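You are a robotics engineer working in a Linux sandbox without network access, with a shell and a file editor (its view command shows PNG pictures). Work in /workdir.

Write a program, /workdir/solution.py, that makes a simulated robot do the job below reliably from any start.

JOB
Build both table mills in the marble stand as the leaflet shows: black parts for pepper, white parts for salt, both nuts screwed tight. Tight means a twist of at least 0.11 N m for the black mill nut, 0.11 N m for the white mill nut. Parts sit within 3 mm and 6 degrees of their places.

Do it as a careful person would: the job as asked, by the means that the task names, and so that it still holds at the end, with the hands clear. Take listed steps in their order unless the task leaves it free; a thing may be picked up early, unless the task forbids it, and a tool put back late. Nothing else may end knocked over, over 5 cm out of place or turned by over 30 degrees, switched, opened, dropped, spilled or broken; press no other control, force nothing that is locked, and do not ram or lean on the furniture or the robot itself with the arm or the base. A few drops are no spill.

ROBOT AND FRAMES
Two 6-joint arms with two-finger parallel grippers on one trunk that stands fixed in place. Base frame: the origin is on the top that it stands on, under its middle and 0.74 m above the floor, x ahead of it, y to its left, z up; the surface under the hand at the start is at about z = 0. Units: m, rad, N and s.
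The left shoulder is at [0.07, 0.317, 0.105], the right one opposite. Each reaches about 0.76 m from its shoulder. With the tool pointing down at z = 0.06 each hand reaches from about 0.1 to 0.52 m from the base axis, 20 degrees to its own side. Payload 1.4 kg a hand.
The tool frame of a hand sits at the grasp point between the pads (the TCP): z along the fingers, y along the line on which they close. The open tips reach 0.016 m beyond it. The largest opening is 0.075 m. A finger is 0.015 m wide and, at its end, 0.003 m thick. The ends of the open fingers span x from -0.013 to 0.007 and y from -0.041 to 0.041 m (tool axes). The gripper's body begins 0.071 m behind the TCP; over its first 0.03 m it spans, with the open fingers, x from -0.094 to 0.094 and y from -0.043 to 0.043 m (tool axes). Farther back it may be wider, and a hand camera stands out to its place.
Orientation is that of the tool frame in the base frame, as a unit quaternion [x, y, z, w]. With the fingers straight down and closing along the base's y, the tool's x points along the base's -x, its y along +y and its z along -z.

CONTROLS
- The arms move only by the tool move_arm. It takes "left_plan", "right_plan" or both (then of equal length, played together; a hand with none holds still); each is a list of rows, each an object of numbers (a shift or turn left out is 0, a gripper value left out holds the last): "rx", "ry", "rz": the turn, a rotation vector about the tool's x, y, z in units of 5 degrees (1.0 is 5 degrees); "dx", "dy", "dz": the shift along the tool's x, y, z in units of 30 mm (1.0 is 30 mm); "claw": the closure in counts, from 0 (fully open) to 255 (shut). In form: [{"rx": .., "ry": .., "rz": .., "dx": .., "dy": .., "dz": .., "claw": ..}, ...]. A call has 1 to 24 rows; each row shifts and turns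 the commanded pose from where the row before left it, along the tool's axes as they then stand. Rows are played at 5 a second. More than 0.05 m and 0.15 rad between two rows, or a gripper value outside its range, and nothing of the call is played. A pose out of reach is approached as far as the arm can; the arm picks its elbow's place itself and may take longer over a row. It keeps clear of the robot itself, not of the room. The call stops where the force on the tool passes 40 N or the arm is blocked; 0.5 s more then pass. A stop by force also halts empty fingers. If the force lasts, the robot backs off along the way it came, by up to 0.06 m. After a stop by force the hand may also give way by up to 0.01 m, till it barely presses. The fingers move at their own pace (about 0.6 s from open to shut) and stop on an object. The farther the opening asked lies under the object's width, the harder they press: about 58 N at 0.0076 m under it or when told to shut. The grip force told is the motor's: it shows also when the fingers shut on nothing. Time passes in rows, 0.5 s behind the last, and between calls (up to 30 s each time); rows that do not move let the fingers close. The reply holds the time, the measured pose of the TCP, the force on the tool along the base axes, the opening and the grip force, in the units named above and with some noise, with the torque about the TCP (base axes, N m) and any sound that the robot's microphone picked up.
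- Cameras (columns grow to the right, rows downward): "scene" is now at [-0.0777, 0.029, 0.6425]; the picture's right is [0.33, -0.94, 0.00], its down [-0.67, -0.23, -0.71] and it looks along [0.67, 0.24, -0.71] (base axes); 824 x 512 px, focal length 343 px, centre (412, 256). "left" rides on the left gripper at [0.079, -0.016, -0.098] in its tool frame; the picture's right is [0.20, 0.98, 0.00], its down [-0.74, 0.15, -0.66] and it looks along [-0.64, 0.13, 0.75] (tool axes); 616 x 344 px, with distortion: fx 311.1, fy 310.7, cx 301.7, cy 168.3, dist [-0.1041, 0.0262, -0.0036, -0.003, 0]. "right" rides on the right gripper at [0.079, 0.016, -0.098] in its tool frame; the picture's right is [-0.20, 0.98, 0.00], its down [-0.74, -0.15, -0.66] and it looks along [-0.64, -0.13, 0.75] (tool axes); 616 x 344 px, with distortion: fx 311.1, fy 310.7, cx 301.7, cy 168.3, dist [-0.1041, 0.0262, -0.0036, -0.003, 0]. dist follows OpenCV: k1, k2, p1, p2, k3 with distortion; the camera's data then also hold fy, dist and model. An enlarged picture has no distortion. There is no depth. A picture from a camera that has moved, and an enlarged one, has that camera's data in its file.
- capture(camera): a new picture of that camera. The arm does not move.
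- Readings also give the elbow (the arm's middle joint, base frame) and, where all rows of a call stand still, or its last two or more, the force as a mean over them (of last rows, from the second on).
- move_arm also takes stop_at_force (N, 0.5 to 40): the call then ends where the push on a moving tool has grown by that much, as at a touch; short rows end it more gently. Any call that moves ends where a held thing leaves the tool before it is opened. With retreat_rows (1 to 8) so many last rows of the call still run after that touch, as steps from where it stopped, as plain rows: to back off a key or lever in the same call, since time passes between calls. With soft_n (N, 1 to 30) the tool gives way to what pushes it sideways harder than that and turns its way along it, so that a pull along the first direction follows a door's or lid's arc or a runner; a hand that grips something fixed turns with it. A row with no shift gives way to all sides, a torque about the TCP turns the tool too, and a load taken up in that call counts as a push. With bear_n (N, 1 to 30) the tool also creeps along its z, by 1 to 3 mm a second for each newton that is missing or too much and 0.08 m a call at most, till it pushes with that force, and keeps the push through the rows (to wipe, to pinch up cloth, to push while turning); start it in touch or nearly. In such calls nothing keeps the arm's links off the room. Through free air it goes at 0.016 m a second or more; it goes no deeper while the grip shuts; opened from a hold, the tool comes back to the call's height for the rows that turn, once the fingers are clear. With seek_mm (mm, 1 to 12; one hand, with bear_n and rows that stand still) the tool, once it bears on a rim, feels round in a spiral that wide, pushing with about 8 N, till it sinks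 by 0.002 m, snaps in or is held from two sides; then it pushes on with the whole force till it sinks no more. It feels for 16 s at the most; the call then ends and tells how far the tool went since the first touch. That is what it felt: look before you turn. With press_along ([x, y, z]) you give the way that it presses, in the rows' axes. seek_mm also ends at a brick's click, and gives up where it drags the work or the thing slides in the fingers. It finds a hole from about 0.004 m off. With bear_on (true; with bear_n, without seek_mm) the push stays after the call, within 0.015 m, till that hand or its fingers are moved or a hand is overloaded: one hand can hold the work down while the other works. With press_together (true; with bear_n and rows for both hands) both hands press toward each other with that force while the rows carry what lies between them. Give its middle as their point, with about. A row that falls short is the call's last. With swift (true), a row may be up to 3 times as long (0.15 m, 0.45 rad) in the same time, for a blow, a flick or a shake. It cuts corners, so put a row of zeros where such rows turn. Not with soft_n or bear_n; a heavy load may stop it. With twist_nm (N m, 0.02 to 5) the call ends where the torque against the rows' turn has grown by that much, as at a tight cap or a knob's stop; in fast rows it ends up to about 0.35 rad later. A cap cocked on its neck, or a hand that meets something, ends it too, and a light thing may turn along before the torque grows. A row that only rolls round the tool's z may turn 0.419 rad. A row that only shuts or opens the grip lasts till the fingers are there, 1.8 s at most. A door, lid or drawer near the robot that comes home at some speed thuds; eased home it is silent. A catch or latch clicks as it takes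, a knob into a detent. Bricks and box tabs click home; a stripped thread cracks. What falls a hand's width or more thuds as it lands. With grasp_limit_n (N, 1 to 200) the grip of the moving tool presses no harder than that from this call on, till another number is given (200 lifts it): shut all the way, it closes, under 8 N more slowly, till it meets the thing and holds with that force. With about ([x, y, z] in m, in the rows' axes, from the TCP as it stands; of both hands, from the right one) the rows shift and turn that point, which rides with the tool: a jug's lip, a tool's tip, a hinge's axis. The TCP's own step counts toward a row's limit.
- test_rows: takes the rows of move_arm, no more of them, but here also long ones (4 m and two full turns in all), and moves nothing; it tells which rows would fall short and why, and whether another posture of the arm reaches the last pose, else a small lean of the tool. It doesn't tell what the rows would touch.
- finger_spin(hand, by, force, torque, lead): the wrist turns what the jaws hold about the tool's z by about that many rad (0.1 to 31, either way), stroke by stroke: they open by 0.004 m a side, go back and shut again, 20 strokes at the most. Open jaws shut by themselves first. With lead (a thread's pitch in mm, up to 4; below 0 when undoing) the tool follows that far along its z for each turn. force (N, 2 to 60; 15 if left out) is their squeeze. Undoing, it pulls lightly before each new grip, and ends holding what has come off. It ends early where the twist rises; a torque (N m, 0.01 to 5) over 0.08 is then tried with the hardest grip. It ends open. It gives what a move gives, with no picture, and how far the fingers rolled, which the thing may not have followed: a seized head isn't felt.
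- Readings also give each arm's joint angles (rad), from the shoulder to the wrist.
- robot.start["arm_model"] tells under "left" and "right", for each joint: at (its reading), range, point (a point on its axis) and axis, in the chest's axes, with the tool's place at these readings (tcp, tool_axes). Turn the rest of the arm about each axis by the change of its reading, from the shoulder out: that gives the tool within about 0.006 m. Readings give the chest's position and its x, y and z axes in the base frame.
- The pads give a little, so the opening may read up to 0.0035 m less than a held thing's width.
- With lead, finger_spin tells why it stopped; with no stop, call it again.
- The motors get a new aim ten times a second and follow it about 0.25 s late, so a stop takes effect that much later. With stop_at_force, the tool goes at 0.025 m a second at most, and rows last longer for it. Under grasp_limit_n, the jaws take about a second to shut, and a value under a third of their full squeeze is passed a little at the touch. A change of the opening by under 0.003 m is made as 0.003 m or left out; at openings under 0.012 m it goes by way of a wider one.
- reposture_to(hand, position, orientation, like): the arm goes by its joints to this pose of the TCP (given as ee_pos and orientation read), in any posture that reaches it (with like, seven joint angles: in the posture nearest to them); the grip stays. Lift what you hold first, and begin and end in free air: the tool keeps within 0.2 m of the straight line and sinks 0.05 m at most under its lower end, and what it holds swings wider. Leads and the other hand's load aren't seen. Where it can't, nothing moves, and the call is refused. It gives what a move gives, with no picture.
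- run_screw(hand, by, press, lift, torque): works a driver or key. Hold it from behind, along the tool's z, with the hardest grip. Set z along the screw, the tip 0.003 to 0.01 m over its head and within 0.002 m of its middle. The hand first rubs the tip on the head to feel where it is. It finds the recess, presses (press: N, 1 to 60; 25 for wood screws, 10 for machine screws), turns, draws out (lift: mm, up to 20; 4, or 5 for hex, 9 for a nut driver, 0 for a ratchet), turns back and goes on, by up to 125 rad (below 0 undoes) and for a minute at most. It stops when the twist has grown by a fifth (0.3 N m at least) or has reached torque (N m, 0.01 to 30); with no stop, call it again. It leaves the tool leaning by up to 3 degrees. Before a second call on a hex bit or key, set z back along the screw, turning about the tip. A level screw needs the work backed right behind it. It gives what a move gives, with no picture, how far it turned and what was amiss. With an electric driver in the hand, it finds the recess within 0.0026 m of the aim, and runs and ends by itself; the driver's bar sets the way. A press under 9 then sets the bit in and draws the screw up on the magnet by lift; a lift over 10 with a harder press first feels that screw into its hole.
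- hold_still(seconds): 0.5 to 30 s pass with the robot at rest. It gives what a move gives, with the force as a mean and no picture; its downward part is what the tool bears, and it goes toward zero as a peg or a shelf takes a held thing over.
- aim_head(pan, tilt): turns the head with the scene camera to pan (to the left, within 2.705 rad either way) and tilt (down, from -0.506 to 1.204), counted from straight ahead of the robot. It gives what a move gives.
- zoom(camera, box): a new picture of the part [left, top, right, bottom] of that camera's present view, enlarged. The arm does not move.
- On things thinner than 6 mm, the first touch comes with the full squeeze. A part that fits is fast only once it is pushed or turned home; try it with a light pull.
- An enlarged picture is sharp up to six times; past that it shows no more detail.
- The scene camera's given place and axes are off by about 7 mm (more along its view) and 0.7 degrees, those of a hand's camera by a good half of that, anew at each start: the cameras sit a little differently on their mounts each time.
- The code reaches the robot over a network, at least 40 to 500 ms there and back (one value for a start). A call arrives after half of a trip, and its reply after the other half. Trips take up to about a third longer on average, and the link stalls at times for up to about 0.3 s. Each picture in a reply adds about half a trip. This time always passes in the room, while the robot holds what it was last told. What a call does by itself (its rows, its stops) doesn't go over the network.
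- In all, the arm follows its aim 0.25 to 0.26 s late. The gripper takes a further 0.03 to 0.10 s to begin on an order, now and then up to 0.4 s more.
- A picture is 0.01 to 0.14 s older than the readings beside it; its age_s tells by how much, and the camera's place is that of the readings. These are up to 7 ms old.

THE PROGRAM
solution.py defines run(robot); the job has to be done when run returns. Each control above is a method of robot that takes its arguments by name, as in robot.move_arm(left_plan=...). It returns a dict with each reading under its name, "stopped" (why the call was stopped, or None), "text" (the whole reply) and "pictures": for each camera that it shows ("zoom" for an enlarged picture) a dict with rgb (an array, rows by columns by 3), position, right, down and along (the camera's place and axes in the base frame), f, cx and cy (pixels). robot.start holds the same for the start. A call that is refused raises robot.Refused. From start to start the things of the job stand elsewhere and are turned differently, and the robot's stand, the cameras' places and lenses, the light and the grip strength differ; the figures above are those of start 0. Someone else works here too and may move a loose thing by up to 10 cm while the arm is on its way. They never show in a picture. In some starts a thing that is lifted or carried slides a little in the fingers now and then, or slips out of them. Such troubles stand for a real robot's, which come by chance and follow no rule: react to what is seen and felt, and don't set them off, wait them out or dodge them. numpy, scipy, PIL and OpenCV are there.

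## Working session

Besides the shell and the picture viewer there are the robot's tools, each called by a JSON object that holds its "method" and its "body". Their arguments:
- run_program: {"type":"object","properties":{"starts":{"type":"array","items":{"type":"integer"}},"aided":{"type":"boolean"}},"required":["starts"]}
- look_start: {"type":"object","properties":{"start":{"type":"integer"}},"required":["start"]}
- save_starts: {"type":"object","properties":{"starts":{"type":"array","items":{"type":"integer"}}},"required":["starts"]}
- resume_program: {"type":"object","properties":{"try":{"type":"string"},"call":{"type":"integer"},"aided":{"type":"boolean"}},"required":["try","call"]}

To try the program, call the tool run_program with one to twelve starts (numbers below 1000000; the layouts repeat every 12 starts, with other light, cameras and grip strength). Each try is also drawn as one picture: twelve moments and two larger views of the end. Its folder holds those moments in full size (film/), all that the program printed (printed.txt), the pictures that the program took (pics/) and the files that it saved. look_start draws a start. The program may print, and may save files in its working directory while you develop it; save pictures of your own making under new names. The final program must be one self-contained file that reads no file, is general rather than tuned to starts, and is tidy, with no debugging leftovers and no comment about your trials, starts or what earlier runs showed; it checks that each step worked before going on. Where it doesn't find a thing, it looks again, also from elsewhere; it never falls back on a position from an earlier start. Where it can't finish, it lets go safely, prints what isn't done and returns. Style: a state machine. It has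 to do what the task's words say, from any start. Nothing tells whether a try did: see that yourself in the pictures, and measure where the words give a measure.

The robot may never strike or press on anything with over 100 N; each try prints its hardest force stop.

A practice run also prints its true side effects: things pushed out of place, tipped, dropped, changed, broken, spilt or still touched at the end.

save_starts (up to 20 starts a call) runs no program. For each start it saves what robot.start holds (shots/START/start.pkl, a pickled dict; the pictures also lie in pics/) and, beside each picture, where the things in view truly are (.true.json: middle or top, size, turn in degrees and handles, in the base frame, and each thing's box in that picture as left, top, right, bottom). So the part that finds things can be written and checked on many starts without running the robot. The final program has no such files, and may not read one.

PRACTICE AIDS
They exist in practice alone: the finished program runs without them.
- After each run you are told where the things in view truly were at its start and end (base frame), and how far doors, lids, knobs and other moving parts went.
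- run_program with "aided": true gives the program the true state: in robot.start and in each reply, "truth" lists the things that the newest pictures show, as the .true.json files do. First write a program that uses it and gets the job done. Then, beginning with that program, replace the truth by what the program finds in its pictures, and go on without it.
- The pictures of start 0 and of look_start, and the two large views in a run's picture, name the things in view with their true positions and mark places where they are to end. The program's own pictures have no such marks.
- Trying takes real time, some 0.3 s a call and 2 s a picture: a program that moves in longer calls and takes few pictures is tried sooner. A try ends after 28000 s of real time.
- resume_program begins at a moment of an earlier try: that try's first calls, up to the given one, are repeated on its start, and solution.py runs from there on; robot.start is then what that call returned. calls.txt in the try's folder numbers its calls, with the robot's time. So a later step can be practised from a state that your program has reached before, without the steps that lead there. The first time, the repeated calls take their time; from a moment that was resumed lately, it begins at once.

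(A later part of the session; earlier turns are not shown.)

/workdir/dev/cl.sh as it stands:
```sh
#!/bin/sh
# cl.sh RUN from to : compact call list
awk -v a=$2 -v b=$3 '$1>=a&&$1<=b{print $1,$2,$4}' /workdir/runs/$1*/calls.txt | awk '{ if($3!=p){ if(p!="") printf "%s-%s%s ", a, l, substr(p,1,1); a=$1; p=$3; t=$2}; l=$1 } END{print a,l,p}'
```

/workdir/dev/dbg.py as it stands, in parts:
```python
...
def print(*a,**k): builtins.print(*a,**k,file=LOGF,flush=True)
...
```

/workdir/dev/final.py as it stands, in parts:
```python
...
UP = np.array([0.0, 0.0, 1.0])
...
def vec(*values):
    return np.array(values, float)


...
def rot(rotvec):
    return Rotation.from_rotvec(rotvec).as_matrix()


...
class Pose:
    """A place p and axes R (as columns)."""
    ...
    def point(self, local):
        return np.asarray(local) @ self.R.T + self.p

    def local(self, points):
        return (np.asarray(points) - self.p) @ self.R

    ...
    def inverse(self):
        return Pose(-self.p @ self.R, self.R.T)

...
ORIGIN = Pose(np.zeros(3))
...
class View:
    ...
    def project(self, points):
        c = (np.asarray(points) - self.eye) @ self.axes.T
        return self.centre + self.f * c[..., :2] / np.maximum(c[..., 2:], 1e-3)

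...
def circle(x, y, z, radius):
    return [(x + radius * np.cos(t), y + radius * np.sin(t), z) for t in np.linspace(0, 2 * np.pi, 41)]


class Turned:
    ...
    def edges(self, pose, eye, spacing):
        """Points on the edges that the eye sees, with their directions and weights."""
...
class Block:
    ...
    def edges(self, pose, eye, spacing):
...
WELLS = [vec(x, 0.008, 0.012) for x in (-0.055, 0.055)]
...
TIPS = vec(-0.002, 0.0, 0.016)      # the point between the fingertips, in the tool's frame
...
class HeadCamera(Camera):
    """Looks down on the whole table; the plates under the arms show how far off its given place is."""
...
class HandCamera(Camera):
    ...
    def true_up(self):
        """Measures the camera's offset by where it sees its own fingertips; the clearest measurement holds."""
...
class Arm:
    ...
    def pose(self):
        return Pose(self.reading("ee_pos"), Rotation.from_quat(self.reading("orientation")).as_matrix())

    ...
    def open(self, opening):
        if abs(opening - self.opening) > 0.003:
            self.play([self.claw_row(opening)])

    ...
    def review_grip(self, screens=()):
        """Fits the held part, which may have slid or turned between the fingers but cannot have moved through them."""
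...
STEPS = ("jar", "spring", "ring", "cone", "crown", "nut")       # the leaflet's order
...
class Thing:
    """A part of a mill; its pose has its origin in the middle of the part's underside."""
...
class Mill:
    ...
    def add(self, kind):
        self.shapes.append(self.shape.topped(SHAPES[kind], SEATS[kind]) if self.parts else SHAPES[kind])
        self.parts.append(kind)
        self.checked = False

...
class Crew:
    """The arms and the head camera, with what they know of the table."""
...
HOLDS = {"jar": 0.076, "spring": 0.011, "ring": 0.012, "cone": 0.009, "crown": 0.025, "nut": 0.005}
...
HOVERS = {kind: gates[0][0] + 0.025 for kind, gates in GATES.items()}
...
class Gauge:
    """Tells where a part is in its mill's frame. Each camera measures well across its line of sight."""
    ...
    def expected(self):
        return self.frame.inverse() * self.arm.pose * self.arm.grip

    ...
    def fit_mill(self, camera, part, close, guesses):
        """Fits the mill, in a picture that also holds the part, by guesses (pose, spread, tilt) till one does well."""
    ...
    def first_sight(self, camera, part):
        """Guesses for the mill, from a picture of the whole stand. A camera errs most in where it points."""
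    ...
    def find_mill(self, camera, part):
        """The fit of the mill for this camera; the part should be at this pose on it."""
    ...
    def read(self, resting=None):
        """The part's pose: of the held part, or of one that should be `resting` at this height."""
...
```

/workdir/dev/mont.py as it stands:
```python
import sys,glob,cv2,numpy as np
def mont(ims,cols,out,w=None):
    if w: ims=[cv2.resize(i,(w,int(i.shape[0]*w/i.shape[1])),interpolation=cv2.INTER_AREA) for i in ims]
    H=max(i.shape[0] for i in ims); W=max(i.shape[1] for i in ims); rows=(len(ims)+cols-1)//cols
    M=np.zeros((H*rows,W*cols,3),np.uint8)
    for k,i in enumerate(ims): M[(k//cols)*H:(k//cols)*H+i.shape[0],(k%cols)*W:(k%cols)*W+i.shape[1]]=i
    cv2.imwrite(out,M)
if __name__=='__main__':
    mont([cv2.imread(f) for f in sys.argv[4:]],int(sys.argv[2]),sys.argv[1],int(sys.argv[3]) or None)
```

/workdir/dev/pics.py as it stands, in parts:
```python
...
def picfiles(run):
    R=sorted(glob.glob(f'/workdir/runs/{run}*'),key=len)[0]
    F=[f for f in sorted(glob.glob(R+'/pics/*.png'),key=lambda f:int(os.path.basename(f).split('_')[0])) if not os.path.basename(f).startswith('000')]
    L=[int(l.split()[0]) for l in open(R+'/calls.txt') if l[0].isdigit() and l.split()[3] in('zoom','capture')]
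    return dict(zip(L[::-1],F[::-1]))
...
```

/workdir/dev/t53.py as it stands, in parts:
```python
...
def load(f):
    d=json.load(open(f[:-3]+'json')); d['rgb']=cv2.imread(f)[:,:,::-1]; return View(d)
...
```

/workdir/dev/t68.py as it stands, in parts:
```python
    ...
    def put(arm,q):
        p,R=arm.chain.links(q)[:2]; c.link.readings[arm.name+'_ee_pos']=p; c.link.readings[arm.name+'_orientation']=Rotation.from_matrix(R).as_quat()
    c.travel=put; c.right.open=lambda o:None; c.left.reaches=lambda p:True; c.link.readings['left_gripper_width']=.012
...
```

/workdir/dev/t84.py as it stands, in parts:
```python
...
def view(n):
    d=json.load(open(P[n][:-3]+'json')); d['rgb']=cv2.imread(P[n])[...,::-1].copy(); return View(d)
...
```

```bash
cd /workdir/dev; cat p4_world.py p6_plan.py; cat pics.py
```

```text
# ---------------------------------------------------------------------------------- the world

COLOURS = ("black", "white")
STEPS = ("jar", "spring", "ring", "cone", "crown", "nut")       # the leaflet's order
STEEL = ("spring", "crown")                                     # these fit either mill


class Thing:
    """A part of a mill; its pose has its origin in the middle of the part's underside."""

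    def __init__(self, kind, colour, pose, score=1.0):
        self.kind, self.colour, self.pose, self.score = kind, "steel" if kind in STEEL else colour, pose, score
        self.shape, self.tries = SHAPES[kind], 0
        self.rough = False      # whether it was only seen from afar by a hand's camera that had no bearings
        self.shunned = []       # the tool's axes in the grasps that were tried on it
        self.sightings = {}     # by arm: its pose in that arm's readings
        self.opening = min(2 * self.shape.radius + 0.02, WIDEST)

    def __str__(self):
        return f"{self.colour} {self.kind}"

    @property
    def label(self):
        return self.kind, self.colour

    @property
    def middle(self):
        return self.pose.on_axis(self.shape.height / 2)

    def middle_for(self, arm):
        """Its middle in this arm's readings, as far as that is known."""
        return self.sightings.get(arm, self.pose).on_axis(self.shape.height / 2)

    @property
    def upright(self):
        return self.pose.axis[2] > 0.7

    @property
    def lying(self):
        return abs(self.pose.axis[2]) <= 0.7

    @property
    def leaning(self):
        return 0.2 < abs(self.pose.axis[2]) < 0.98

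    @property
    def rest_height(self):
        """How high its middle is over what it rests on."""
        return self.shape.radius if self.lying else self.shape.height / 2

    def rest_at(self, middle):
        """Squares its pose to standing or lying, with its middle here."""
        axis = unit(self.pose.axis * (vec(1, 1, 0) if self.lying else UP))
        axis = axis * (-1 if self.shape.reversible and axis[2] < 0 else 1)
        self.pose = Pose.along(middle - axis * self.shape.height / 2, axis)

    def hidden(self, screens, eye):
        others = [(shape, pose) for shape, pose in screens if pose is not self.pose]
        return any_hides(others, self.pose.point(self.shape.corners[::4]), eye).mean() > 0.3

    def among(self, things):
        return any(self.kind == other.kind and norm(self.middle - other.middle) < 0.02 + self.shape.radius
                   for other in things)


class Mill:
    """One mill as far as it is built."""

    def __init__(self, colour):
        self.colour, self.well = colour, None
        self.checked, self.tight = True, False  # whether its last part was seen to sit right; whether its nut is tight
        self.parts, self.shapes = [], []        # with each part, the shape of all up to it

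    def __str__(self):
        return "pepper mill" if self.colour == "black" else "salt mill"

    @property
    def shape(self):
        return self.shapes[-1]

    def add(self, kind):
        self.shapes.append(self.shape.topped(SHAPES[kind], SEATS[kind]) if self.parts else SHAPES[kind])
        self.parts.append(kind)
        self.checked = False

    def remove(self):
        del self.parts[-1], self.shapes[-1]
        self.checked = True

    def needs(self):
        """The (kind, colour) of the parts that are still to come, in their order."""
        return [(kind, "steel" if kind in STEEL else self.colour) for kind in STEPS[len(self.parts):]]


class World:
    """What is known of the table, as (shape, pose) pairs and Things."""

    FEET = [(Block.slab(72, 200, 12), Pose((0.06, y, 0))) for y in (-0.3, 0.3)] + [(drum(54, 30), Pose((0.01, 0, 0)))]
    TURRETS = [(drum(42, 140), Pose((0.065, y, 0))) for y in (-0.3, 0.3)]
    MAST = (drum(38, 700), ORIGIN)
    # The robot keeps its hands out of these, which lie over its arms' plates.
    KEEP_OUT = [(Balls(np.linspace(-0.072, 0.072, 9)[:, None] * vec(0, 1, 0), np.full(9, 0.039)),
                 Pose((0.06, y, 0.041)))
                for y in (-0.3, 0.3)]

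    def __init__(self):
        self.room, self.clutter, self.loose = [], [], []
        self.stand = self.board = None
        self.mills = [Mill(colour) for colour in COLOURS]

    def fixtures(self, without=()):
        solids = self.FEET + self.room + [(STAND, self.stand)] * bool(self.stand and STAND not in without)
        return solids + [(mill.shape, Pose(mill.well)) for mill in self.mills if mill.parts and mill not in without]

    def furniture(self):
        """What stands fixed and may hide things."""
        return self.TURRETS + self.fixtures()

    def pegs(self):
        return [(PEG, self.board * Pose(peg)) for peg in PEGS] if self.board else []

    def solids(self, without=()):
        """What a hand has to keep clear of."""
        solids = self.fixtures(without) + self.clutter + self.pegs() + self.KEEP_OUT + [self.MAST]
        solids += [(BOARD, self.board)] * bool(self.board and BOARD not in without)
        return solids + [(thing.shape, thing.pose) for thing in self.loose if thing not in without]

    def landmarks(self):
        """The solids whose edges are known."""
        solids = self.furniture() + [(PLATES, ORIGIN)] + [(BOARD, self.board)] * bool(self.board)
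        solids = [(shape, pose) for shape, pose in solids if (shape.lines if isinstance(shape, Block) else shape.rims)]
        return solids[::-1] + [(thing.shape, thing.pose) for thing in self.loose if not thing.rough]

    def replace(self, old, new):
        """Notes a part that a hand has seen or put down, as resting on what is under it."""
        if old and new.leaning:
            lowest = min(new.pose.point(new.shape.corners), key=lambda corner: corner[2])
            new.pose = new.pose.shifted(UP * (self.floor(lowest) - lowest[2]))
        else:
            new.rest_at(at_height(new.middle, self.floor(new.middle) + new.rest_height))
        new.tries, new.shunned, new.sightings = (old.tries, old.shunned, {}) if old else (0, [], {})
        self.loose = [thing for thing in self.loose if thing is not old] + [new]

    def slabs(self):
        return [(shape, pose) for shape, pose in ((STAND, self.stand), (BOARD, self.board)) if pose]

    def floor(self, point):
        """The height of what a part would stand on here."""
        under = [shape.height for shape, pose in self.slabs() if shape.gap(pose, at_height(point, 0.004)) < 0]
        return max(under, default=0.0)

    @staticmethod
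    def within_reach(points):
        x, y = points[..., 0], points[..., 1]
        return (np.hypot(x - 0.06, np.abs(y) - 0.3) < 0.68) & (x > -0.03) & (np.hypot(x, y) > 0.085)

    def wanted(self):
        """The (kind, colour) of each part that is not built in yet."""
        return [part for mill in self.mills for part in mill.needs()]


def less(wanted, things):
    """What remains of a list of (kind, colour) when these things are taken from it."""
    rest = list(wanted)
    for thing in things:
        if thing.label in rest:
            rest.remove(thing.label)
    return rest


def clearance(solids, centres, radii, most=0.04):
    """The least gap between any of the balls and any solid, up to `most`; balls lie along the last axis."""
    points = centres.reshape(-1, 3)
    radii = np.broadcast_to(radii, centres.shape[:-1]).ravel()
    gaps = np.full(len(points), most)
    for shape, pose in solids:
        corners = pose.point(shape.corners)
        low, high = corners.min(axis=0) - most, corners.max(axis=0) + most
        near = np.arange(len(points))
        for k in (2, 1, 0):
            near = near[(points[near, k] + radii[near] > low[k]) & (points[near, k] - radii[near] < high[k])]
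        if len(near):
            gaps[near] = np.minimum(gaps[near], shape.gap(pose, points[near]) - radii[near])
    return gaps.reshape(centres.shape[:-1]).min(axis=-1)


# ---------------------------------------------------------------------------------- planning

PARK = vec(0.0, -0.5, 1.1, 0.97, 0.0, 0.0)      # out of the head camera's sight of the table
TURNS = np.arange(-np.pi, np.pi, np.pi / 18)


def filling(shape):
    """Small balls (x, y, z, radius) just under a part's skin."""
    return np.array([(*point, 3) for r, low, high in shape.drums
                     for z in np.linspace(low + 3, high - 3, int((high - low) / 25) + 2)
                     for point in circle(0, 0, z, r - 3)[:40:5 if r > 7 else 40]]) * MM


class Planner:
    """Judges an arm's postures against solids, and finds ways among them."""

    MARGIN = 0.012

    def __init__(self, arm, solids, opening, chance):
        self.arm, self.chain, self.solids, self.chance = arm, arm.chain, solids, chance
        self.carried = self.chain.hand_balls(opening)
        self.carried[:, 3] += np.minimum(0.06 * norm(self.carried[:, :3] - TIPS), 0.01)
        if arm.load:
            load = filling(arm.load.shape)
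            self.carried = np.vstack([self.carried, np.c_[arm.grip.point(load[:, :3]), load[:, 3]]])

    def room(self, q):
        """For each posture, the least gap to a solid or to the arm itself, and the lowest point's height."""
        centres, radii = self.chain.balls(q, self.carried)
        hand, shoulder = slice(len(self.carried) + 2), centres[..., -1:, :]
        off, upper_arm = centres[..., hand, :] - shoulder, unit(centres[..., -2:-1, :] - shoulder)
        along = np.clip(np.sum(off * upper_arm, axis=-1), 0, Chain.UPPER)
        own = np.minimum(norm(off) - 0.045, norm(off - along[..., None] * upper_arm) - 0.03) - radii[hand]
        gaps = np.minimum(clearance(self.solids, centres[..., :-2, :], radii[:-2]), own.min(axis=-1))
        return gaps, (centres[..., 2] - radii).min(axis=-1)

    def judge(self, p, R, floor=0.0):
        """Takes rows of tool poses. Gives their postures and, by row, the least slack and room."""
        q, slack = self.chain.solve(p, np.broadcast_to(R, p.shape + (3,)))
        slack = slack.min(axis=1)
        room = np.full(len(p), -1.0)
        if (slack > 0.04).any():
            gaps, lowest = self.room(q[slack > 0.04])
            room[slack > 0.04] = np.where(lowest.min(axis=1) > floor - 0.004, gaps.min(axis=1), -1.0)
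        return q, slack, room

    @staticmethod
    def discomfort(slack, room):
        tight = np.maximum(vec(0.03, 0.012, 0.002) - room[:, None], 0) @ vec(12, 70, 300)
        return tight + 3 * np.maximum(0.25 - slack, 0)

    def hiding(self, postures, points, eye):
        """For each posture, the share of these points that the arm hides from the eye."""
        centres, radii = self.chain.balls(postures, self.carried)
        return np.array([Balls.cover(row, radii, points, eye).mean() for row in centres])

    def near(self, q):
        """Postures above and behind this one."""
        p, R = self.chain.links(q)[:2]
        shifts = np.array([way * length for way in (UP, -R[:, 2]) for length in (0.03, 0.07, 0.12)])
        moved, slack = self.chain.solve(p + shifts, np.broadcast_to(R, (len(shifts), 3, 3)))
        raised = [q + vec(0, -back, fold, 0, 0, 0) for back in (0.2, 0.45, 0.8) for fold in (0.0, 0.6 * back)]
        return list(moved[slack > 0]) + raised + [vec(q[0], -0.3, 1.3, 1.2, 0, 0)]

    def passable(self, a, b, ends, margin):
        """Whether the even move from a to b keeps the margin; near the `ends` of the way, less will do."""
        count = int(max(norm(self.chain.links(a)[0] - self.chain.links(b)[0]) / 0.01, np.abs(b - a).max() / 0.03)) + 2
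        q = np.linspace(a, b, count)
        p, out = self.chain.links(q)[0], self.chain.outreach(q)
        needed = np.min([gap - 0.002 + 0.25 * norm(p - place) for place, gap in ends], axis=0)
        steady = out.min() > min(0.04, self.chain.outreach(self.arm.posture) - 0.002)
        return steady and np.all(np.minimum(*self.room(q)) > np.minimum(needed, margin))

    def route(self, goal):
        """The shortest free way from the arm's posture to this one, over a growing set of stops."""
        stops = [self.arm.posture, goal]
        ends = [(self.chain.links(q)[0], min(gaps[0] for gaps in self.room(q[None]))) for q in stops]
        stops += [np.clip(q, Chain.LOW + 0.05, Chain.HIGH - 0.05) for end in stops for q in self.near(end)]
        for margin in self.MARGIN * vec(1.5, 1.0, 0.7, 0.4):
            q = np.array(stops)
            q = q[(np.minimum(*self.room(q)) > margin / 2) | (np.arange(len(q)) < 2)]
            p = self.chain.links(q)[0]
            lengths, free = cdist(p, p) + 0.1 * cdist(q, q) + 0.03, set()
            while (before := shortest_path(lengths, indices=1, return_predecessors=True)[1])[0] >= 0:
                way = [0]
                while way[-1] != 1:
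                    way.append(before[way[-1]])
                for i, j in zip(way, way[1:]):
                    if (i, j) not in free and not self.passable(q[i], q[j], ends, margin):
                        lengths[i, j] = lengths[j, i] = 0.0
                        break
                    free.add((i, j))
                else:
                    return q[way]
            more = q[self.chance.integers(len(q), size=16)] + self.chance.normal(0, 0.25, (16, 6))
            stops += list(np.clip(more, Chain.LOW + 0.05, Chain.HIGH - 0.05))
        raise Trouble(f"there is no free way for the {self.arm.name} arm")

    def vantage(self, points, screens, lookalikes, leans, partner, shunned):
        """A posture from which the hand's camera sees these points well, or None.

        It is out of line with the places of `lookalikes`. It looks across, and keeps clear of, the sight of an eye at
        `partner`, and stays away from the `shunned` places.
        """
        camera = self.arm.camera
        yaw, lean, distance = grid(TURNS + self.chance.uniform(0, 0.17), leans, (0.21, 0.25, 0.3, 0.36, 0.44))
        R = pointing(yaw, lean)
        sight = R @ camera.sight
        eyes = points.mean(axis=0) - distance[:, None] * sight
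        q, slack, room = self.judge((eyes - R @ camera.place)[:, None], R[:, None], floor=0.03)
        good = (room > 0.02) & (slack > 0.1)
        if not good.any():
            return None
        q, slack, room, sight, eyes, distance = (array[good] for array in (q[:, 0], slack, room, sight, eyes, distance))
        across = unit((points.mean(axis=0) - partner) * vec(1, 1, 0))
        cost = 4 * np.mean([any_hides(screens, eyes, point) for point in points], axis=0)
        cost += 3 * self.hiding(q, points, partner) + 2 * (sight @ across) ** 2
        cost += 2.5 * distance + 10 * (0.04 - room) + np.maximum(0.3 - slack, 0)
        cost += sum(2 * np.exp(-(wrap(bearing(place - eyes) - bearing(sight)) / 0.08) ** 2) for place in lookalikes)
        cost += sum(2 * np.exp(-(norm(eyes - eye) / 0.08) ** 2) for eye in shunned)
        return q[np.argmin(cost)]


class Crew:
    """The arms and the head camera, with what they know of the table."""

    def __init__(self, robot):
        self.link = Link(robot)
        self.left, self.right = self.arms = Arm(self.link, "left", 1), Arm(self.link, "right", -1)
        self.world, self.head, self.chance = World(), None, np.random.default_rng(0)

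    def planner(self, arm, opening=None, without=()):
        other = self.right if arm is self.left else self.left
        solids = self.world.solids(without) + [other.body()]
        return Planner(arm, solids, arm.opening if opening is None else opening, self.chance)

    def travel(self, arm, posture):
        arm.sweep(self.planner(arm).route(posture))
        goal = Pose(*arm.chain.links(posture)[:2])
        if norm(arm.pose.p - goal.p) > 0.03:
            raise Trouble(f"the {arm.name} arm did not get to where it was sent")
        arm.check_load()

    def park(self, arm):
        if np.abs(arm.posture - PARK).max() > 0.15:
            self.travel(arm, PARK)

    def wake(self):
        """Parks both arms, by a way that only draws them up and in, and trues all cameras."""
        for arm in self.arms:
            start = arm.posture
            raised = start - vec(0, 0.5, 0, 0, 0, 0)
            arm.sweep([start, raised, np.r_[PARK[0], raised[1:]]])
            arm.camera.true_up()
            arm.sweep([arm.posture, PARK])
            arm.camera.true_up()
        self.head = HeadCamera(self.link)
"""pics.py RUN cols width calls... : raw pictures by call number"""
import sys,glob,cv2,os,json,numpy as np
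from mont import mont
def picfiles(run):
    R=sorted(glob.glob(f'/workdir/runs/{run}*'),key=len)[0]
    F=[f for f in sorted(glob.glob(R+'/pics/*.png'),key=lambda f:int(os.path.basename(f).split('_')[0])) if not os.path.basename(f).startswith('000')]
    L=[int(l.split()[0]) for l in open(R+'/calls.txt') if l[0].isdigit() and l.split()[3] in('zoom','capture')]
    return dict(zip(L[::-1],F[::-1]))
if __name__=='__main__':
    P=picfiles(sys.argv[1]); ims=[]
    for a in sys.argv[4:]:
        lo,hi=(a.split('-')*2)[:2]
        for n in range(int(lo),int(hi)+1):
            if n in P:
                im=(255*(cv2.imread(P[n])/255.)**(1/1.3)).astype(np.uint8); cv2.putText(im,str(n),(4,18),0,.7,(255,255,0),2); ims.append(cv2.resize(im,(824,512)) if im.shape[1]==824 else cv2.copyMakeBorder(cv2.resize(im,(824,460)),0,52,0,0,0))
    mont(ims,int(sys.argv[2]),'/tmp/a.png',int(sys.argv[3]) or None)
```

```bash
cd /workdir/dev; cat > t85.py <<'E'
"""replays a gauge of a final.py try from its pictures: t85.py RUN first last kind colour x y yaw"""
import sys,json,cv2,numpy as np,mill,types
from mill import *
from pics import picfiles
from mont import mont
np.set_printoptions(precision=1,suppress=True,linewidth=190)
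def pic(f):
    d=json.load(open(f[:-3]+'json')); d['rgb']=cv2.imread(f)[...,::-1].copy(); return d
class Rob:
    class Refused(Exception): pass
    def __init__(o,run):
        o.P=picfiles(run); o.n=0; o.run=run
R0={'left':None}
run=sys.argv[1]; P=picfiles(run)
print(sorted(P)[:14], json.load(open(P[1][:-3]+'json')))
print(json.load(open(P[1085][:-3]+'json')))
E
python t85.py 054_start127; ls ../runs/054_start127/pics | head -20; sh cl.sh 054_start127 1 20;  sh cl.sh 054_start127 1040 1300
```

```text
[1, 2, 4, 6, 8, 10, 12, 13, 14, 15, 16, 17, 18, 19] {'position': [0.3189, 0.2813, 0.2173], 'right': [-0.2078, 0.9782, -0.0012], 'down': [0.7423, 0.1585, 0.651], 'along': [0.637, 0.1343, -0.7591], 'f': 311.1, 'cx': 301.7, 'cy': 168.3, 'fy': 310.7, 'dist': [-0.1041, 0.0262, -0.0036, -0.003, 0], 'model': 'radial', 'age_s': 0.034}
{'position': [0.1978, 0.0979, 0.2535], 'right': [-0.2404, 0.9689, -0.0576], 'down': [0.4646, 0.167, 0.8696], 'along': [0.8523, 0.1823, -0.4903], 'f': 391.2, 'cx': 300.8, 'cy': 228.8, 'age_s': 0.039}
000_left.json
000_left.png
000_right.json
000_right.png
000_scene.json
000_scene.png
001_left.json
001_left.png
002_right.json
002_right.png
004_zoom.json
004_zoom.png
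007_zoom.json
007_zoom.png
009_zoom.json
009_zoom.png
012_zoom.json
012_zoom.png
014_scene.json
014_scene.png
1-2c 3-3m 4-4z 5-5m 6-6z 7-7m 8-8z 9-9m 10-10z 11-11a 12-12c 13 20 zoom
1040-1041m 1042-1042z 1043-1047m 1048-1048z 1049-1054m 1055-1055z 1056-1056m 1057-1057t 1058-1058m 1059-1060z 1061-1061t 1062-1062m 1063-1063z 1064-1064m 1065-1065z 1066-1066m 1067-1067z 1068-1068m 1069-1069z 1070-1070m 1071-1071z 1072-1073m 1074-1074z 1075-1075t 1076-1077m 1078-1083z 1084-1084m 1085-1087z 1088-1088m 1089-1091z 1092-1092m 1093-1095z 1096-1096m 1097-1099z 1100-1100m 1101-1103z 1104-1104m 1105-1107z 1108-1108m 1109-1111z 1112-1112m 1113-1115z 1116-1116m 1117-1119z 1120-1120m 1121-1123z 1124-1124m 1125-1127z 1128-1128m 1129-1131z 1132-1132m 1133-1135z 1136-1136m 1137-1139z 1140-1140m 1141-1143z 1144-1144m 1145-1147z 1148-1148m 1149-1151z 1152-1152m 1153-1155z 1156-1156m 1157-1159z 1160-1160m 1161-1163z 1164-1164m 1165-1167z 1168-1168m 1169-1171z 1172-1172m 1173-1175z 1176-1176m 1177-1179z 1180-1180m 1181-1183z 1184-1184m 1185-1187z 1188-1188m 1189-1191z 1192-1192m 1193-1195z 1196-1196m 1197-1199z 1200-1200m 1201-1203z 1204-1205m 1206-1216z 1217-1217t 1218-1219m 1220-1225z 1226-1226m 1227-1229z 1230-1230m 1231-1233z 1234-1234m 1235-1237z 1238-1238m 1239-1241z 1242-1242m 1243-1245z 1246-1246m 1247-1249z 1250-1250m 1251-1253z 1254-1254m 1255-1257z 1258-1258m 1259-1261z 1262-1262m 1263-1265z 1266-1266m 1267-1269z 1270-1270m 1271-1273z 1274-1274m 1275-1277z 1278-1278m 1279-1281z 1282-1282m 1283-1285z 1286-1288m 1289-1291z 1292-1293m 1294 1300 zoom
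```

{"method": "save_starts", "body": {"starts": [127]}}

```text
shots/127: start.pkl, pics/000_scene.true.json, pics/000_right.true.json, pics/000_left.true.json
```

```bash
cd /workdir/dev; cat > replay.py <<'E'
"""replays gauges of a final.py try from its pictures"""
import sys,json,cv2,pickle,numpy as np,mill,types
from mill import *
from pics import picfiles
from mont import mont
np.set_printoptions(precision=1,suppress=True,linewidth=190)
def pic(f):
    d=json.load(open(f[:-3]+'json')); d['rgb']=cv2.imread(f)[...,::-1].copy(); return d
class Rob:
    class Refused(Exception): pass
    def __init__(o,run,start):
        o.P=picfiles(run); o.n=0; o.start=pickle.load(open(f'/workdir/shots/{start}/start.pkl','rb'))
        o.mount={}
        for s in('left','right'):
            T=Pose(o.start[s+'_ee_pos'],Rotation.from_quat(o.start[s+'_orientation']).as_matrix()); p=o.start['pictures'][s]
            o.mount[s]=T.inverse()*o.cam(p)
    def cam(o,p):
        A=np.array([p[k] for k in('right','down','along')]).T; u,_,v=np.linalg.svd(A); return Pose(p['position'],u@v)
    def readings(o,side,n):
        T=o.cam(json.load(open(o.P[n][:-3]+'json')))*o.mount[side].inverse()
        return {side+'_ee_pos':T.p,side+'_orientation':Rotation.from_matrix(T.R).as_quat()}
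    def capture(o,camera):
        o.n+=1; return {'pictures':{camera:pic(o.P[o.n])}}
    def zoom(o,camera,box):
        o.n+=1; return {'pictures':{'zoom':pic(o.P[o.n])}}
    def aim_head(o,**k): o.n+=1; return {}
def crew_of(run,start,stand,counts):
    r=Rob(run,start); c=Crew(r); w=c.world
    for a,ns in zip(c.arms,((4,6),(8,10))):
        for n in ns:
            c.link.readings.update(r.readings(a.name,n)); r.n=n-1; a.camera.true_up()
    c.head=HeadCamera(c.link)
    w.stand=Pose((stand[0],stand[1],0),rot(UP*np.radians(stand[2])))
    for m,well,k in zip(w.mills,WELLS,counts):
        m.well=w.stand.point(well)
        for s in STEPS[:k]: m.add(s)
    return r,c
def overlay(view,fits,txt=''):
    im=(255*(view.rgb[...,::-1]/255)**(1/1.3)).astype(np.uint8).copy()
    for f,col in zip(fits,((0,255,0),(255,0,255),(0,255,255))):
        if f:
            for u in view.project(f.edges(f.pose)[0]): cv2.circle(im,tuple(int(round(x)) for x in u),1,col,-1)
    cv2.putText(im,txt,(4,14),0,.5,(255,255,0)); return im
E
cat > t85.py <<'E'
from replay import *
r,c=crew_of('054_start127',127,(.299,.165,-86),(6,5)); ml=c.world.mills[1]; arm=c.left
print(ml.well,arm.camera.shift*1000,c.right.camera.shift*1000)
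ims=[]
def log(self,camera,base,part):
    hand=self.__dict__.pop('hand',None)
    if base:
        p=part and base.pose.inverse()*part.pose
        print('    ',camera.name,r.n,f'{base.score:.2f}',base.pose.p*1000,base.pose.axis*100,'eye',base.pose.local(base.view.eye)*1000,'part',p and (p.p*1000,round(part.score,2)),hand and round(hand.score,2))
        if camera is not arm.camera: ims.append(overlay(base.view,[base,part,hand],str(r.n)))
Gauge.log=log
for first,ns in ((1078,range(1085,1112,4)),(1220,list(range(1227,1284,4))+[1289])):
    c.link.readings.update({**r.readings('left',first),**r.readings('right',first+3),'left_gripper_width':.0235})
    arm.load=Thing('nut','white',ORIGIN)
    g=arm.pose.inverse()*Pose(ml.well+UP*HOVERS['nut']); g=Pose(TIPS-g.axis*HOLDS['nut'],g.R); arm.grip=arm.first_grip=g
    for _ in range(3): r.n=first+1; f=arm.review_grip(); arm.first_grip=arm.grip
    G=Gauge(c,ml,'nut'); G.cameras=[arm.camera,c.right.camera]
    for n in [first]+list(ns):
        c.link.readings.update(r.readings('left',n)); r.n=n-1
        p=G.read(); print(n,r.n,'G',p.p*1000,'tool z',arm.pose.p*1000)
mont([ims[i] for i in (0,1,5,6,8,9,-3,-2,-1)],3,'/tmp/a.png',600)
E
python t85.py; grep -n "GATES\|HOVERS\|RELEASES\|HOLDS" p8_pick.py | head
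```

```text
[0.3 0.1 0. ] [-3.2  2.5  2.7] [-1.1 -1.2  0.7]
     left 1080 0.69 [309.1 123.8  10. ] [  1.9  -2.4 100. ] eye [-113.   -22.6  259.7] part (array([ -0.7, -10.6, 178.2]), np.float64(0.81)) None
     right 1083 0.67 [304.9 128.4  40. ] [  2.2   2.  100. ] eye [ -50.7 -260.8  140.6] part (array([  1. , -10.9, 180.8]), np.float64(0.56)) 0.58
1078 1083 G [ -0.3 -10.8 179. ] tool z [304.2 108.7 207.2]
     left 1086 0.69 [311.5 123.8  10. ] [  1.4  -2.5 100. ] eye [-113.3  -17.1  241.1] part (array([ -2.4,   1.4, 158.7]), np.float64(0.82)) None
     right 1087 0.58 [304.8 127.1  39.9] [  2.    2.2 100. ] eye [ -50.6 -259.7  140.3] part (array([ -0.6,   1.7, 162.3]), np.float64(0.64)) 0.58
1085 1087 G [ -2.4   1.1 160.1] tool z [303.7 120.4 188.4]
     left 1090 0.67 [311.2 124.1   9.8] [  1.5  -2.7 100. ] eye [-111.9  -17.6  239. ] part (array([ -0.6,   0.6, 157.3]), np.float64(0.79)) None
     right 1091 0.55 [304.9 126.5  39.9] [  2.    2.3 100. ] eye [ -50.6 -259.3  140. ] part (array([ -0.3,   0.7, 160.7]), np.float64(0.72)) 0.58
1089 1091 G [ -1.6   0.3 159. ] tool z [305.2 119.8 186.5]
     left 1094 0.68 [311.3 123.8   9.8] [  1.6  -2.6 100. ] eye [-111.1  -17.6  234.6] part (array([  0.2,   0.9, 152.9]), np.float64(0.8)) None
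     right 1095 0.56 [304.7 126.1  40. ] [  2.    2.4 100. ] eye [ -50.4 -258.9  140. ] part (array([  0.5,   0.7, 155.3]), np.float64(0.65)) 0.56
1093 1095 G [ -0.4   0.6 154.1] tool z [306.1 120.  182.1]
     left 1098 0.70 [310.9 123.3   8.6] [ 1.8 -3.  99.9] eye [-111.3  -16.6  228.9] part (array([  1.4,   0.7, 148.5]), np.float64(0.79)) None
     right 1099 0.56 [305.  126.   39.9] [  2.1   2.3 100. ] eye [ -50.9 -258.9  139.9] part (array([  1.7,   0.9, 151.3]), np.float64(0.68)) 0.55
1097 1099 G [  0.6   0.5 149.9] tool z [306.6 118.9 176.4]
     left 1102 0.68 [310.5 123.2   8.4] [ 2.2 -3.2 99.9] eye [-112.4  -16.1  228.2] part (array([  0.7,   1.1, 148.5]), np.float64(0.77)) None
     right 1103 0.54 [305.1 125.9  39.9] [ 2.2  2.3 99.9] eye [ -51.2 -258.7  139.9] part (array([  1.1,   1. , 151.3]), np.float64(0.74)) 0.57
1101 1103 G [  0.    0.8 149.8] tool z [306.2 118.8 176.2]
     left 1106 0.77 [313.4 123.8   8.9] [ 1.7 -2.9 99.9] eye [-113.3  -18.9  226.4] part (array([ -0.8,  -0.7, 146.3]), np.float64(0.78)) None
     right 1107 0.60 [307.9 126.8  40.1] [  2.2   2.2 100. ] eye [ -53.8 -259.8  139.6] part (array([ -0.7,  -0.5, 148.5]), np.float64(0.66)) 0.54
1105 1107 G [ -1.5  -0.9 147.4] tool z [307.1 118.1 174.5]
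     left 1110 0.68 [310.7 125.2   8.7] [ 2.1 -3.  99.9] eye [-110.3  -19.5  228.1] part (array([  2.6,  -1.5, 148.6]), np.float64(0.77)) None
     right 1111 0.56 [304.8 127.3  40.1] [  2.2   2.2 100. ] eye [ -50.7 -259.9  139.9] part (array([  2.8,  -1.8, 150.1]), np.float64(0.62)) 0.55
1109 1111 G [  2.2  -1.6 149.3] tool z [308.4 118.4 176.5]
     left 1222 0.65 [310.3 123.7   9.5] [ 2.1 -2.6 99.9] eye [-120.   -16.2  251.4] part (array([ -4. ,  -6. , 176.3]), np.float64(0.81)) None
     right 1225 0.75 [308.3 138.8  42.3] [-0.1 -8.6 99.6] eye [ -71.4 -248.7  168. ] part (array([ -4.6,  -8.1, 176.1]), np.float64(0.73)) 0.47
1220 1225 G [ -4.   -6.  176.3] tool z [302.2 112.6 204.5]
     left 1228 0.67 [312.2 124.2   9.7] [  1.5  -2.5 100. ] eye [-117.2  -17.3  233.4] part (array([ -1.6,  -2.2, 158.2]), np.float64(0.82)) None
     right 1229 0.76 [308.4 139.2  42.4] [-0.1 -8.7 99.6] eye [ -71.6 -248.9  168.1] part (array([ -1.9,  -3.1, 158.7]), np.float64(0.55)) 0.44
1227 1229 G [ -1.7  -2.3 158.4] tool z [304.7 117.6 186.8]
     left 1232 0.70 [311.5 123.4   9.6] [  1.9  -2.3 100. ] eye [-113.3  -15.9  233.3] part (array([  1.5,  -0.4, 157.1]), np.float64(0.82)) None
     right 1233 0.75 [308.6 139.2  42.3] [-0.2 -8.7 99.6] eye [ -71.6 -248.9  168.2] part (array([  1.9,  -1.4, 157.2]), np.float64(0.63)) 0.44
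1231 1233 G [  2.   -0.4 157. ] tool z [308.1 118.7 185.6]
     left 1236 0.69 [311.1 122.9  10.1] [ 1.9 -2.5 99.9] eye [-114.9  -13.9  230.1] part (array([ -0.4,   1.3, 153.3]), np.float64(0.81)) None
     right 1237 0.78 [308.6 139.1  42.4] [-0.2 -8.7 99.6] eye [ -71.6 -248.8  168.2] part (array([ -0.1,   0.6, 153.4]), np.float64(0.67)) 0.47
1235 1237 G [ -0.1   1.4 153.2] tool z [305.8 119.8 182.4]
     left 1240 0.70 [311.2 123.1   9.9] [ 2.  -2.6 99.9] eye [-114.6  -14.2  229.9] part (array([  0. ,   1. , 153.3]), np.float64(0.81)) None
     right 1241 0.77 [308.6 139.2  42.4] [-0.2 -8.7 99.6] eye [ -71.7 -248.8  168.2] part (array([  0.2,   0.2, 153.5]), np.float64(0.64)) 0.43
1239 1241 G [  0.2   1.  153.3] tool z [306.4 119.6 182.1]
     left 1244 0.69 [310.8 122.3   9.6] [  2.   -2.4 100. ] eye [-114.4  -14.8  229.2] part (array([  0.8,   0.5, 153.2]), np.float64(0.81)) None
     right 1245 0.76 [308.6 139.   42.4] [-0.2 -8.7 99.6] eye [ -71.7 -248.7  168.1] part (array([  0.9,  -0.3, 153.3]), np.float64(0.67)) 0.44
1243 1245 G [  1.1   0.5 153.1] tool z [306.6 118.4 181.7]
     left 1248 0.71 [311.  122.7  10.1] [ 1.8 -2.8 99.9] eye [-114.8  -14.7  227.4] part (array([  0.1,   0.3, 150.7]), np.float64(0.8)) None
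     right 1249 0.77 [308.7 139.   42.4] [-0.2 -8.7 99.6] eye [ -71.7 -248.7  168.1] part (array([ -0.1,  -0.3, 151. ]), np.float64(0.67)) 0.5
1247 1249 G [  0.    0.3 150.9] tool z [305.7 118.2 179.8]
     left 1252 0.77 [313.2 122.6   9.2] [ 1.8 -2.8 99.9] eye [-116.7  -14.5  221.8] part (array([ -1.3,   0.2, 146.2]), np.float64(0.79)) None
     right 1253 0.73 [310.4 138.3  42.3] [-0.1 -8.6 99.6] eye [ -73.6 -248.   167.7] part (array([ -1.4,  -0.1, 146.1]), np.float64(0.61)) 0.5
1251 1253 G [ -1.2   0.2 146.1] tool z [306.4 118.  174.3]
     left 1256 0.70 [310.9 123.9   8.9] [ 1.9 -2.8 99.9] eye [-113.5  -15.9  223.3] part (array([  2.1,  -1. , 148.2]), np.float64(0.78)) None
     right 1257 0.75 [308.1 139.4  42.4] [ 0.  -8.8 99.6] eye [ -71.4 -248.9  168. ] part (array([  2.1,  -2. , 148.3]), np.float64(0.71)) 0.48
1255 1257 G [  2.3  -1.  148.1] tool z [307.6 118.2 175.9]
     left 1260 0.78 [311.2 124.2   8.8] [ 2.2 -3.  99.9] eye [-115.5  -14.4  221.8] part (array([ -0.4,   0.8, 146.2]), np.float64(0.79)) None
     right 1261 0.74 [308.7 139.1  42.4] [-0.  -8.7 99.6] eye [ -71.9 -248.7  167.9] part (array([ -0.3,   0.3, 146.1]), np.float64(0.62)) 0.51
1259 1261 G [ -0.2   0.8 146.1] tool z [306.  119.8 173.9]
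     left 1264 0.65 [311.3 124.6   8.8] [ 2.3 -3.2 99.9] eye [-114.3  -14.8  223.1] part (array([  1.5,  -0.3, 148.3]), np.float64(0.78)) None
     right 1265 0.76 [308.4 139.1  42.4] [ 0.1 -8.8 99.6] eye [ -71.9 -248.3  168. ] part (array([  1.5,  -1.2, 148.3]), np.float64(0.7)) 0.5
1263 1265 G [  1.7  -0.3 148.2] tool z [308.1 119.1 175.9]
     left 1268 0.69 [310.8 124.4   9.6] [ 2.1 -3.2 99.9] eye [-112.9  -15.5  229. ] part (array([  2.5,  -0.8, 153.7]), np.float64(0.81)) None
     right 1269 0.77 [308.3 139.3  42.4] [-0.  -8.7 99.6] eye [ -71.6 -248.6  167.9] part (array([  2.5,  -1.8, 153.8]), np.float64(0.68)) 0.43
1267 1269 G [  2.7  -0.8 153.6] tool z [308.6 118.  182. ]
     left 1272 0.69 [311.  124.1   9.8] [ 1.8 -3.  99.9] eye [-112.8  -15.5  229.3] part (array([  2.3,  -0.7, 153.7]), np.float64(0.81)) None
     right 1273 0.77 [308.4 139.3  42.4] [-0.1 -8.7 99.6] eye [ -71.7 -248.7  167.9] part (array([  2.2,  -1.8, 153.8]), np.float64(0.64)) 0.45
1271 1273 G [  2.5  -0.7 153.6] tool z [308.2 118.2 182.2]
     left 1276 0.67 [311.  124.1   9.9] [ 1.9 -3.  99.9] eye [-113.8  -14.7  229. ] part (array([  1.4,   0.1, 153.5]), np.float64(0.81)) None
     right 1277 0.78 [308.5 139.2  42.4] [-0.1 -8.7 99.6] eye [ -71.6 -248.6  167.8] part (array([  1.3,  -1. , 153.7]), np.float64(0.68)) 0.44
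1275 1277 G [  1.5   0.1 153.5] tool z [307.4 118.9 182.2]
     left 1280 0.79 [311.  124.5   8.9] [  1.9  -2.5 100. ] eye [-115.4  -15.   221.4] part (array([  0. ,   0.3, 146.2]), np.float64(0.78)) None
     right 1281 0.74 [308.1 139.8  42.5] [ 0.1 -8.5 99.6] eye [ -71.7 -249.6  167.2] part (array([ -0. ,  -0.3, 145.8]), np.float64(0.56)) 0.53
1279 1281 G [  0.3   0.4 146. ] tool z [305.8 120.5 174. ]
     left 1284 0.78 [312.1 126.    8.7] [ 2.2 -2.4 99.9] eye [-116.5  -16.3  221.2] part (array([ -0.7,  -0.8, 146.5]), np.float64(0.8)) None
     right 1285 0.76 [309.6 140.7  42.7] [ 0.  -8.3 99.7] eye [ -73.  -250.8  166.6] part (array([ -0.8,  -1.2, 146.1]), np.float64(0.61)) 0.5
1283 1285 G [ -0.5  -0.7 146.3] tool z [306.6 121.1 174.1]
     left 1290 0.75 [304.5 130.3   9.8] [ 5.  -5.1 99.7] eye [-12.4 117.6 215.7] part (array([ -0.1,  -0.8, 145.6]), np.float64(0.83)) None
     right 1291 0.72 [311.3 140.4  43.1] [ 0.1 -8.9 99.6] eye [ -74.7 -249.4  167.7] part (array([  0.5,   0.1, 145.8]), np.float64(0.81)) 0.41
1289 1291 G [  0.   -0.7 145.8] tool z [312.9 129.8 173.8]
6:HOLDS = {"jar": 0.076, "spring": 0.011, "ring": 0.012, "cone": 0.009, "crown": 0.025, "nut": 0.005}
12:GATES = {"jar": [(0.014, 1.2 * MM)], "spring": [(0.148, 1.5 * MM), (0.140, 0.7 * MM)],
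15:HOVERS = {kind: gates[0][0] + 0.025 for kind, gates in GATES.items()}
16:RELEASES = {"jar": 0.0, "spring": 0.112, "ring": 0.096, "cone": 0.120, "crown": 0.090, "nut": 0.146}
35:    return [(HOLDS[thing.kind] if thing.upright else height - HOLDS["nut" if height < 0.03 else thing.kind],) * 2]
121:        tips = mill.well + UP * (HOLDS[kind] + HOVERS[kind])
```

```bash
cd /workdir/dev; grep -l "did not take\|keeps catching" ../runs/*/printed.txt ../runs/*/log.txt 2>/dev/null; cat > t86.py <<'E'
from replay import *
r,c=crew_of('054_start127',127,(.299,.165,-86),(6,5)); ml=c.world.mills[1]; arm=c.left
ims=[]; rng=np.random.default_rng(0); w0=ml.well.copy()
for first in (1078,1220):
  for k in range(4):
    ml.well=w0+(k>0)*rng.normal(0,.003,3)*vec(1,1,0)
    c.link.readings.update({**r.readings('left',first),**r.readings('right',first+3),'left_gripper_width':.0235})
    arm.load=Thing('nut','white',ORIGIN)
    g=arm.pose.inverse()*Pose(ml.well+UP*HOVERS['nut']); g=Pose(TIPS-g.axis*HOLDS['nut'],g.R); arm.grip=arm.first_grip=g
    G=Gauge(c,ml,'nut'); r.n=first-1; G.find_mill(arm.camera,G.expected())
    cam=c.right.camera; r.n=first+2; part=G.expected()
    gs=G.first_sight(cam,part)
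    for g in gs:
        r.n=first+3; f=G.fit_mill(cam,part,False,[g])
        r.n=first+4; h=G.fit_mill(cam,part,True,[(f.pose,vec(.002,.002,.0004),.004)])
        print(first,k,'guess eye',g[0].local(f.view.eye)*1000,'fit',f.pose.local(f.view.eye)*1000,round(f.score,2),round(h.score,2),'read eye',(f.view.eye-ml.well)*1000)
        if k==0: ims+= [overlay(f.view,[f],f'{first} {f.score:.2f}'),overlay(h.view,[h],f'{h.score:.2f}')]
mont(ims,4,'/tmp/a.png',500)
E
python t86.py
```

```text
../runs/018_start1/printed.txt
../runs/018_start3/printed.txt
../runs/042_start105/printed.txt
../runs/046_start112/printed.txt
../runs/049_start122/printed.txt
../runs/054_start127/printed.txt
../runs/027_start2/log.txt
../runs/039_start66/log.txt
../runs/041_start62/log.txt
../runs/051_start73/log.txt
1078 0 guess eye [ -77.4 -234.3  175.5] fit [ -80.5 -246.1  173.9] 0.58 0.69 read eye [ -77.4 -234.3  175.5]
1078 0 guess eye [ -50.6 -263.5  139.5] fit [ -50.6 -261.5  140.9] 0.8 0.67 read eye [ -77.4 -234.3  175.5]
1078 1 guess eye [ -77.8 -232.7  175.5] fit [ -80.9 -244.7  174.7] 0.54 0.61 read eye [ -77.8 -232.7  175.5]
1078 1 guess eye [ -50.  -263.3  139.3] fit [ -50.1 -261.6  140.8] 0.8 0.67 read eye [ -77.8 -232.7  175.5]
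1078 2 guess eye [ -81.4 -237.2  175.5] fit [ -80.3 -246.3  172.5] 0.61 0.71 read eye [ -81.4 -237.2  175.5]
1078 2 guess eye [ -51.4 -262.4  140.6] fit [ -49.  -261.7  141. ] 0.8 0.64 read eye [ -81.4 -237.2  175.5]
1078 3 guess eye [ -73.6 -232.5  175.5] fit [ -78.6 -246.6  174.2] 0.58 0.67 read eye [ -73.6 -232.5  175.5]
1078 3 guess eye [ -54.8 -250.   163.8] fit [ -55.2 -252.6  164.5] 0.65 0.72 read eye [ -73.6 -232.5  175.5]
1220 0 guess eye [ -67.8 -235.8  176.2] fit [ -70.9 -247.5  168. ] 0.64 0.75 read eye [ -67.8 -235.8  176.2]
1220 0 guess eye [ -44.8 -255.3  168.1] fit [ -44.6 -254.3  167. ] 0.64 0.75 read eye [ -67.8 -235.8  176.2]
1220 1 guess eye [ -65.6 -234.2  176.2] fit [ -68.9 -245.1  174.4] 0.49 0.58 read eye [ -65.6 -234.2  176.2]
1220 1 guess eye [ -47.6 -252.5  166.6] fit [ -47.5 -253.4  166.3] 0.63 0.75 read eye [ -65.6 -234.2  176.2]
1220 2 guess eye [ -69.  -238.9  176.2] fit [ -70.7 -248.   171.3] 0.63 0.74 read eye [ -69.  -238.9  176.2]
1220 2 guess eye [ -45.3 -258.7  166.7] fit [ -44.6 -256.5  170. ] 0.6 0.75 read eye [ -69.  -238.9  176.2]
1220 3 guess eye [ -71.9 -233.8  176.2] fit [ -67.9 -247.8  169.3] 0.63 0.74 read eye [ -71.9 -233.8  176.2]
1220 3 guess eye [ -53.4 -256.1  140.4] fit [ -47.  -260.2  140. ] 0.76 0.61 read eye [ -71.9 -233.8  176.2]
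```

View /tmp/a.png

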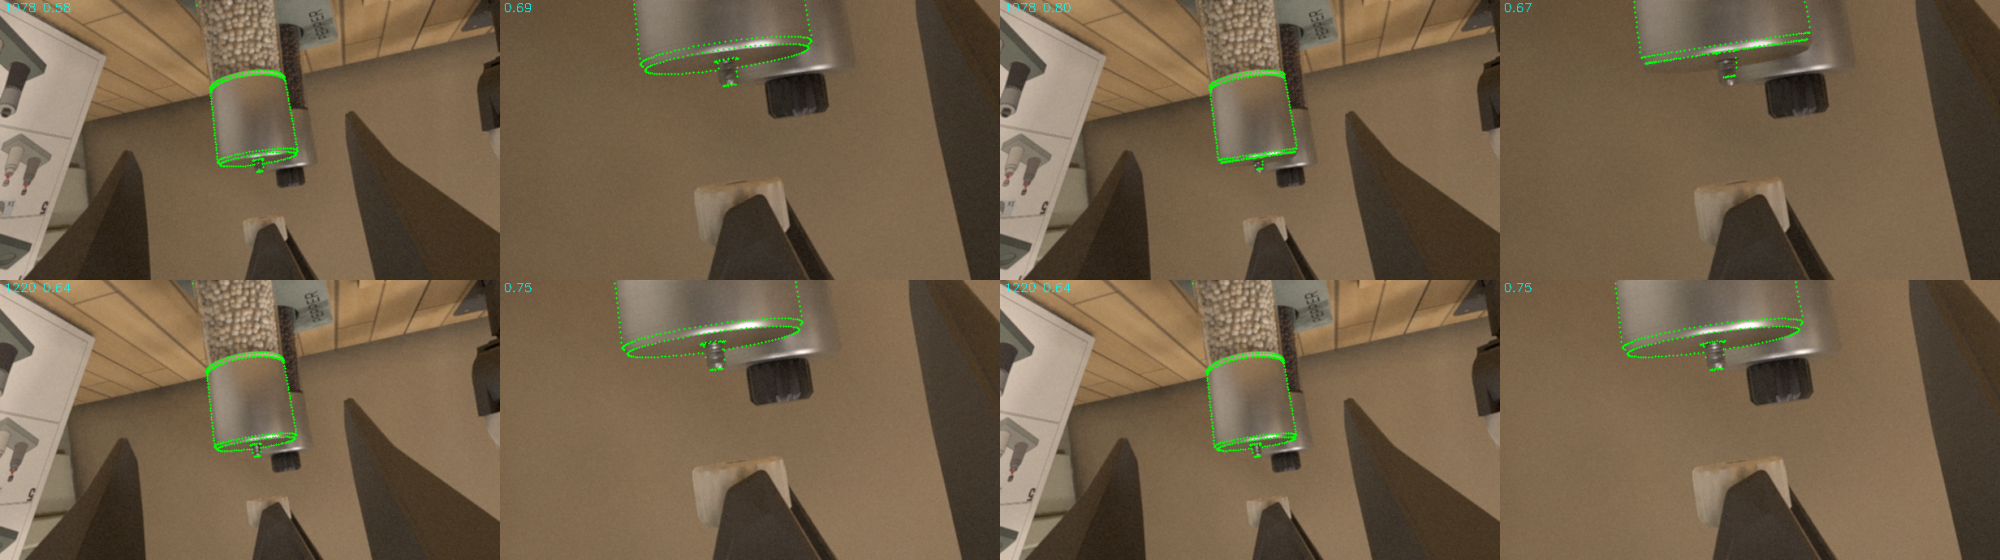

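```bash
cd /workdir/runs; for d in */; do n=$(ls $d/pics 2>/dev/null | wc -l); s=$(ls $d/snap 2>/dev/null | wc -l); [ $n -gt 600 ] && echo -n "${d%/}:$n:$s "; done; echo; grep -H "did not take\|keeps catching" */printed.txt */log.txt | cut -c1-150; df -h /workdir | tail -1
```

```text
025_start10:1186:14 025_start2:2132:9 025_start9:1120:30 027_start0:1510:21 027_start1:1244:17 027_start2:1946:44 027_start6:1112:15 030_start12:1404:21 030_start15:810:13 030_start16:1418:13 030_start19:1372:21 030_start20:1460:9 031_start27:1594:24 031_start28:1554:30 031_start29:2710:43 031_start31:3470:69 032_start36:1096:0 032_start38:1284:0 034_start37:1238:17 034_start40:1154:16 034_start41:1028:14 034_start42:1244:17 034_start43:1196:16 034_start44:1198:16 034_start45:1210:21 034_start46:950:14 036_start39:1988:25 036_start47:2380:31 036_start48:1332:19 036_start49:2772:41 036_start50:1730:22 036_start54:1438:22 036_start56:1742:25 036_start57:2560:64 036_start58:1610:26 041_start62:732:1 046_start108:1198:0 046_start109:1766:0 046_start110:1742:0 046_start111:1028:0 046_start112:1470:0 046_start113:970:0 046_start114:1554:0 046_start115:1526:0 046_start116:1090:0 049_start117:5442:0 049_start118:998:0 049_start119:1212:0 049_start120:1056:0 049_start121:1096:0 049_start122:2274:0 049_start123:990:0 049_start124:1494:0 049_start125:1122:0 051_start74:5374:58 054_start126:1120:0 054_start127:1966:0 054_start128:1242:0 054_start129:1228:0 054_start130:998:0 054_start131:1082:0 054_start132:1170:0 054_start133:1048:0 054_start134:1226:0 
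018_start1/printed.txt:fit_in: the nut keeps catching on the salt mill
018_start3/printed.txt:fit_in: the cone keeps catching on the salt mill
018_start3/printed.txt:fit_in: the nut did not take the thread of the salt mill
042_start105/printed.txt:fit_in: the crown keeps catching on the pepper mill
042_start105/printed.txt:fit_in: the crown keeps catching on the pepper mill
046_start112/printed.txt:fit_in: the jar keeps catching on the salt mill
049_start122/printed.txt:fit_in: the spring keeps catching on the salt mill
054_start127/printed.txt:fit_in: the nut keeps catching on the salt mill
054_start127/printed.txt:fit_in: the nut did not take the thread of the salt mill
027_start2/log.txt:fit_in: the ring keeps catching on the pepper mill
039_start66/log.txt:fit_in: the ring keeps catching on the pepper mill
041_start62/log.txt:fit_in: the jar keeps catching on the pepper mill
051_start73/log.txt:fit_in: the crown keeps catching on the salt mill
/dev/vda        252G   57G   25G  71% /
```

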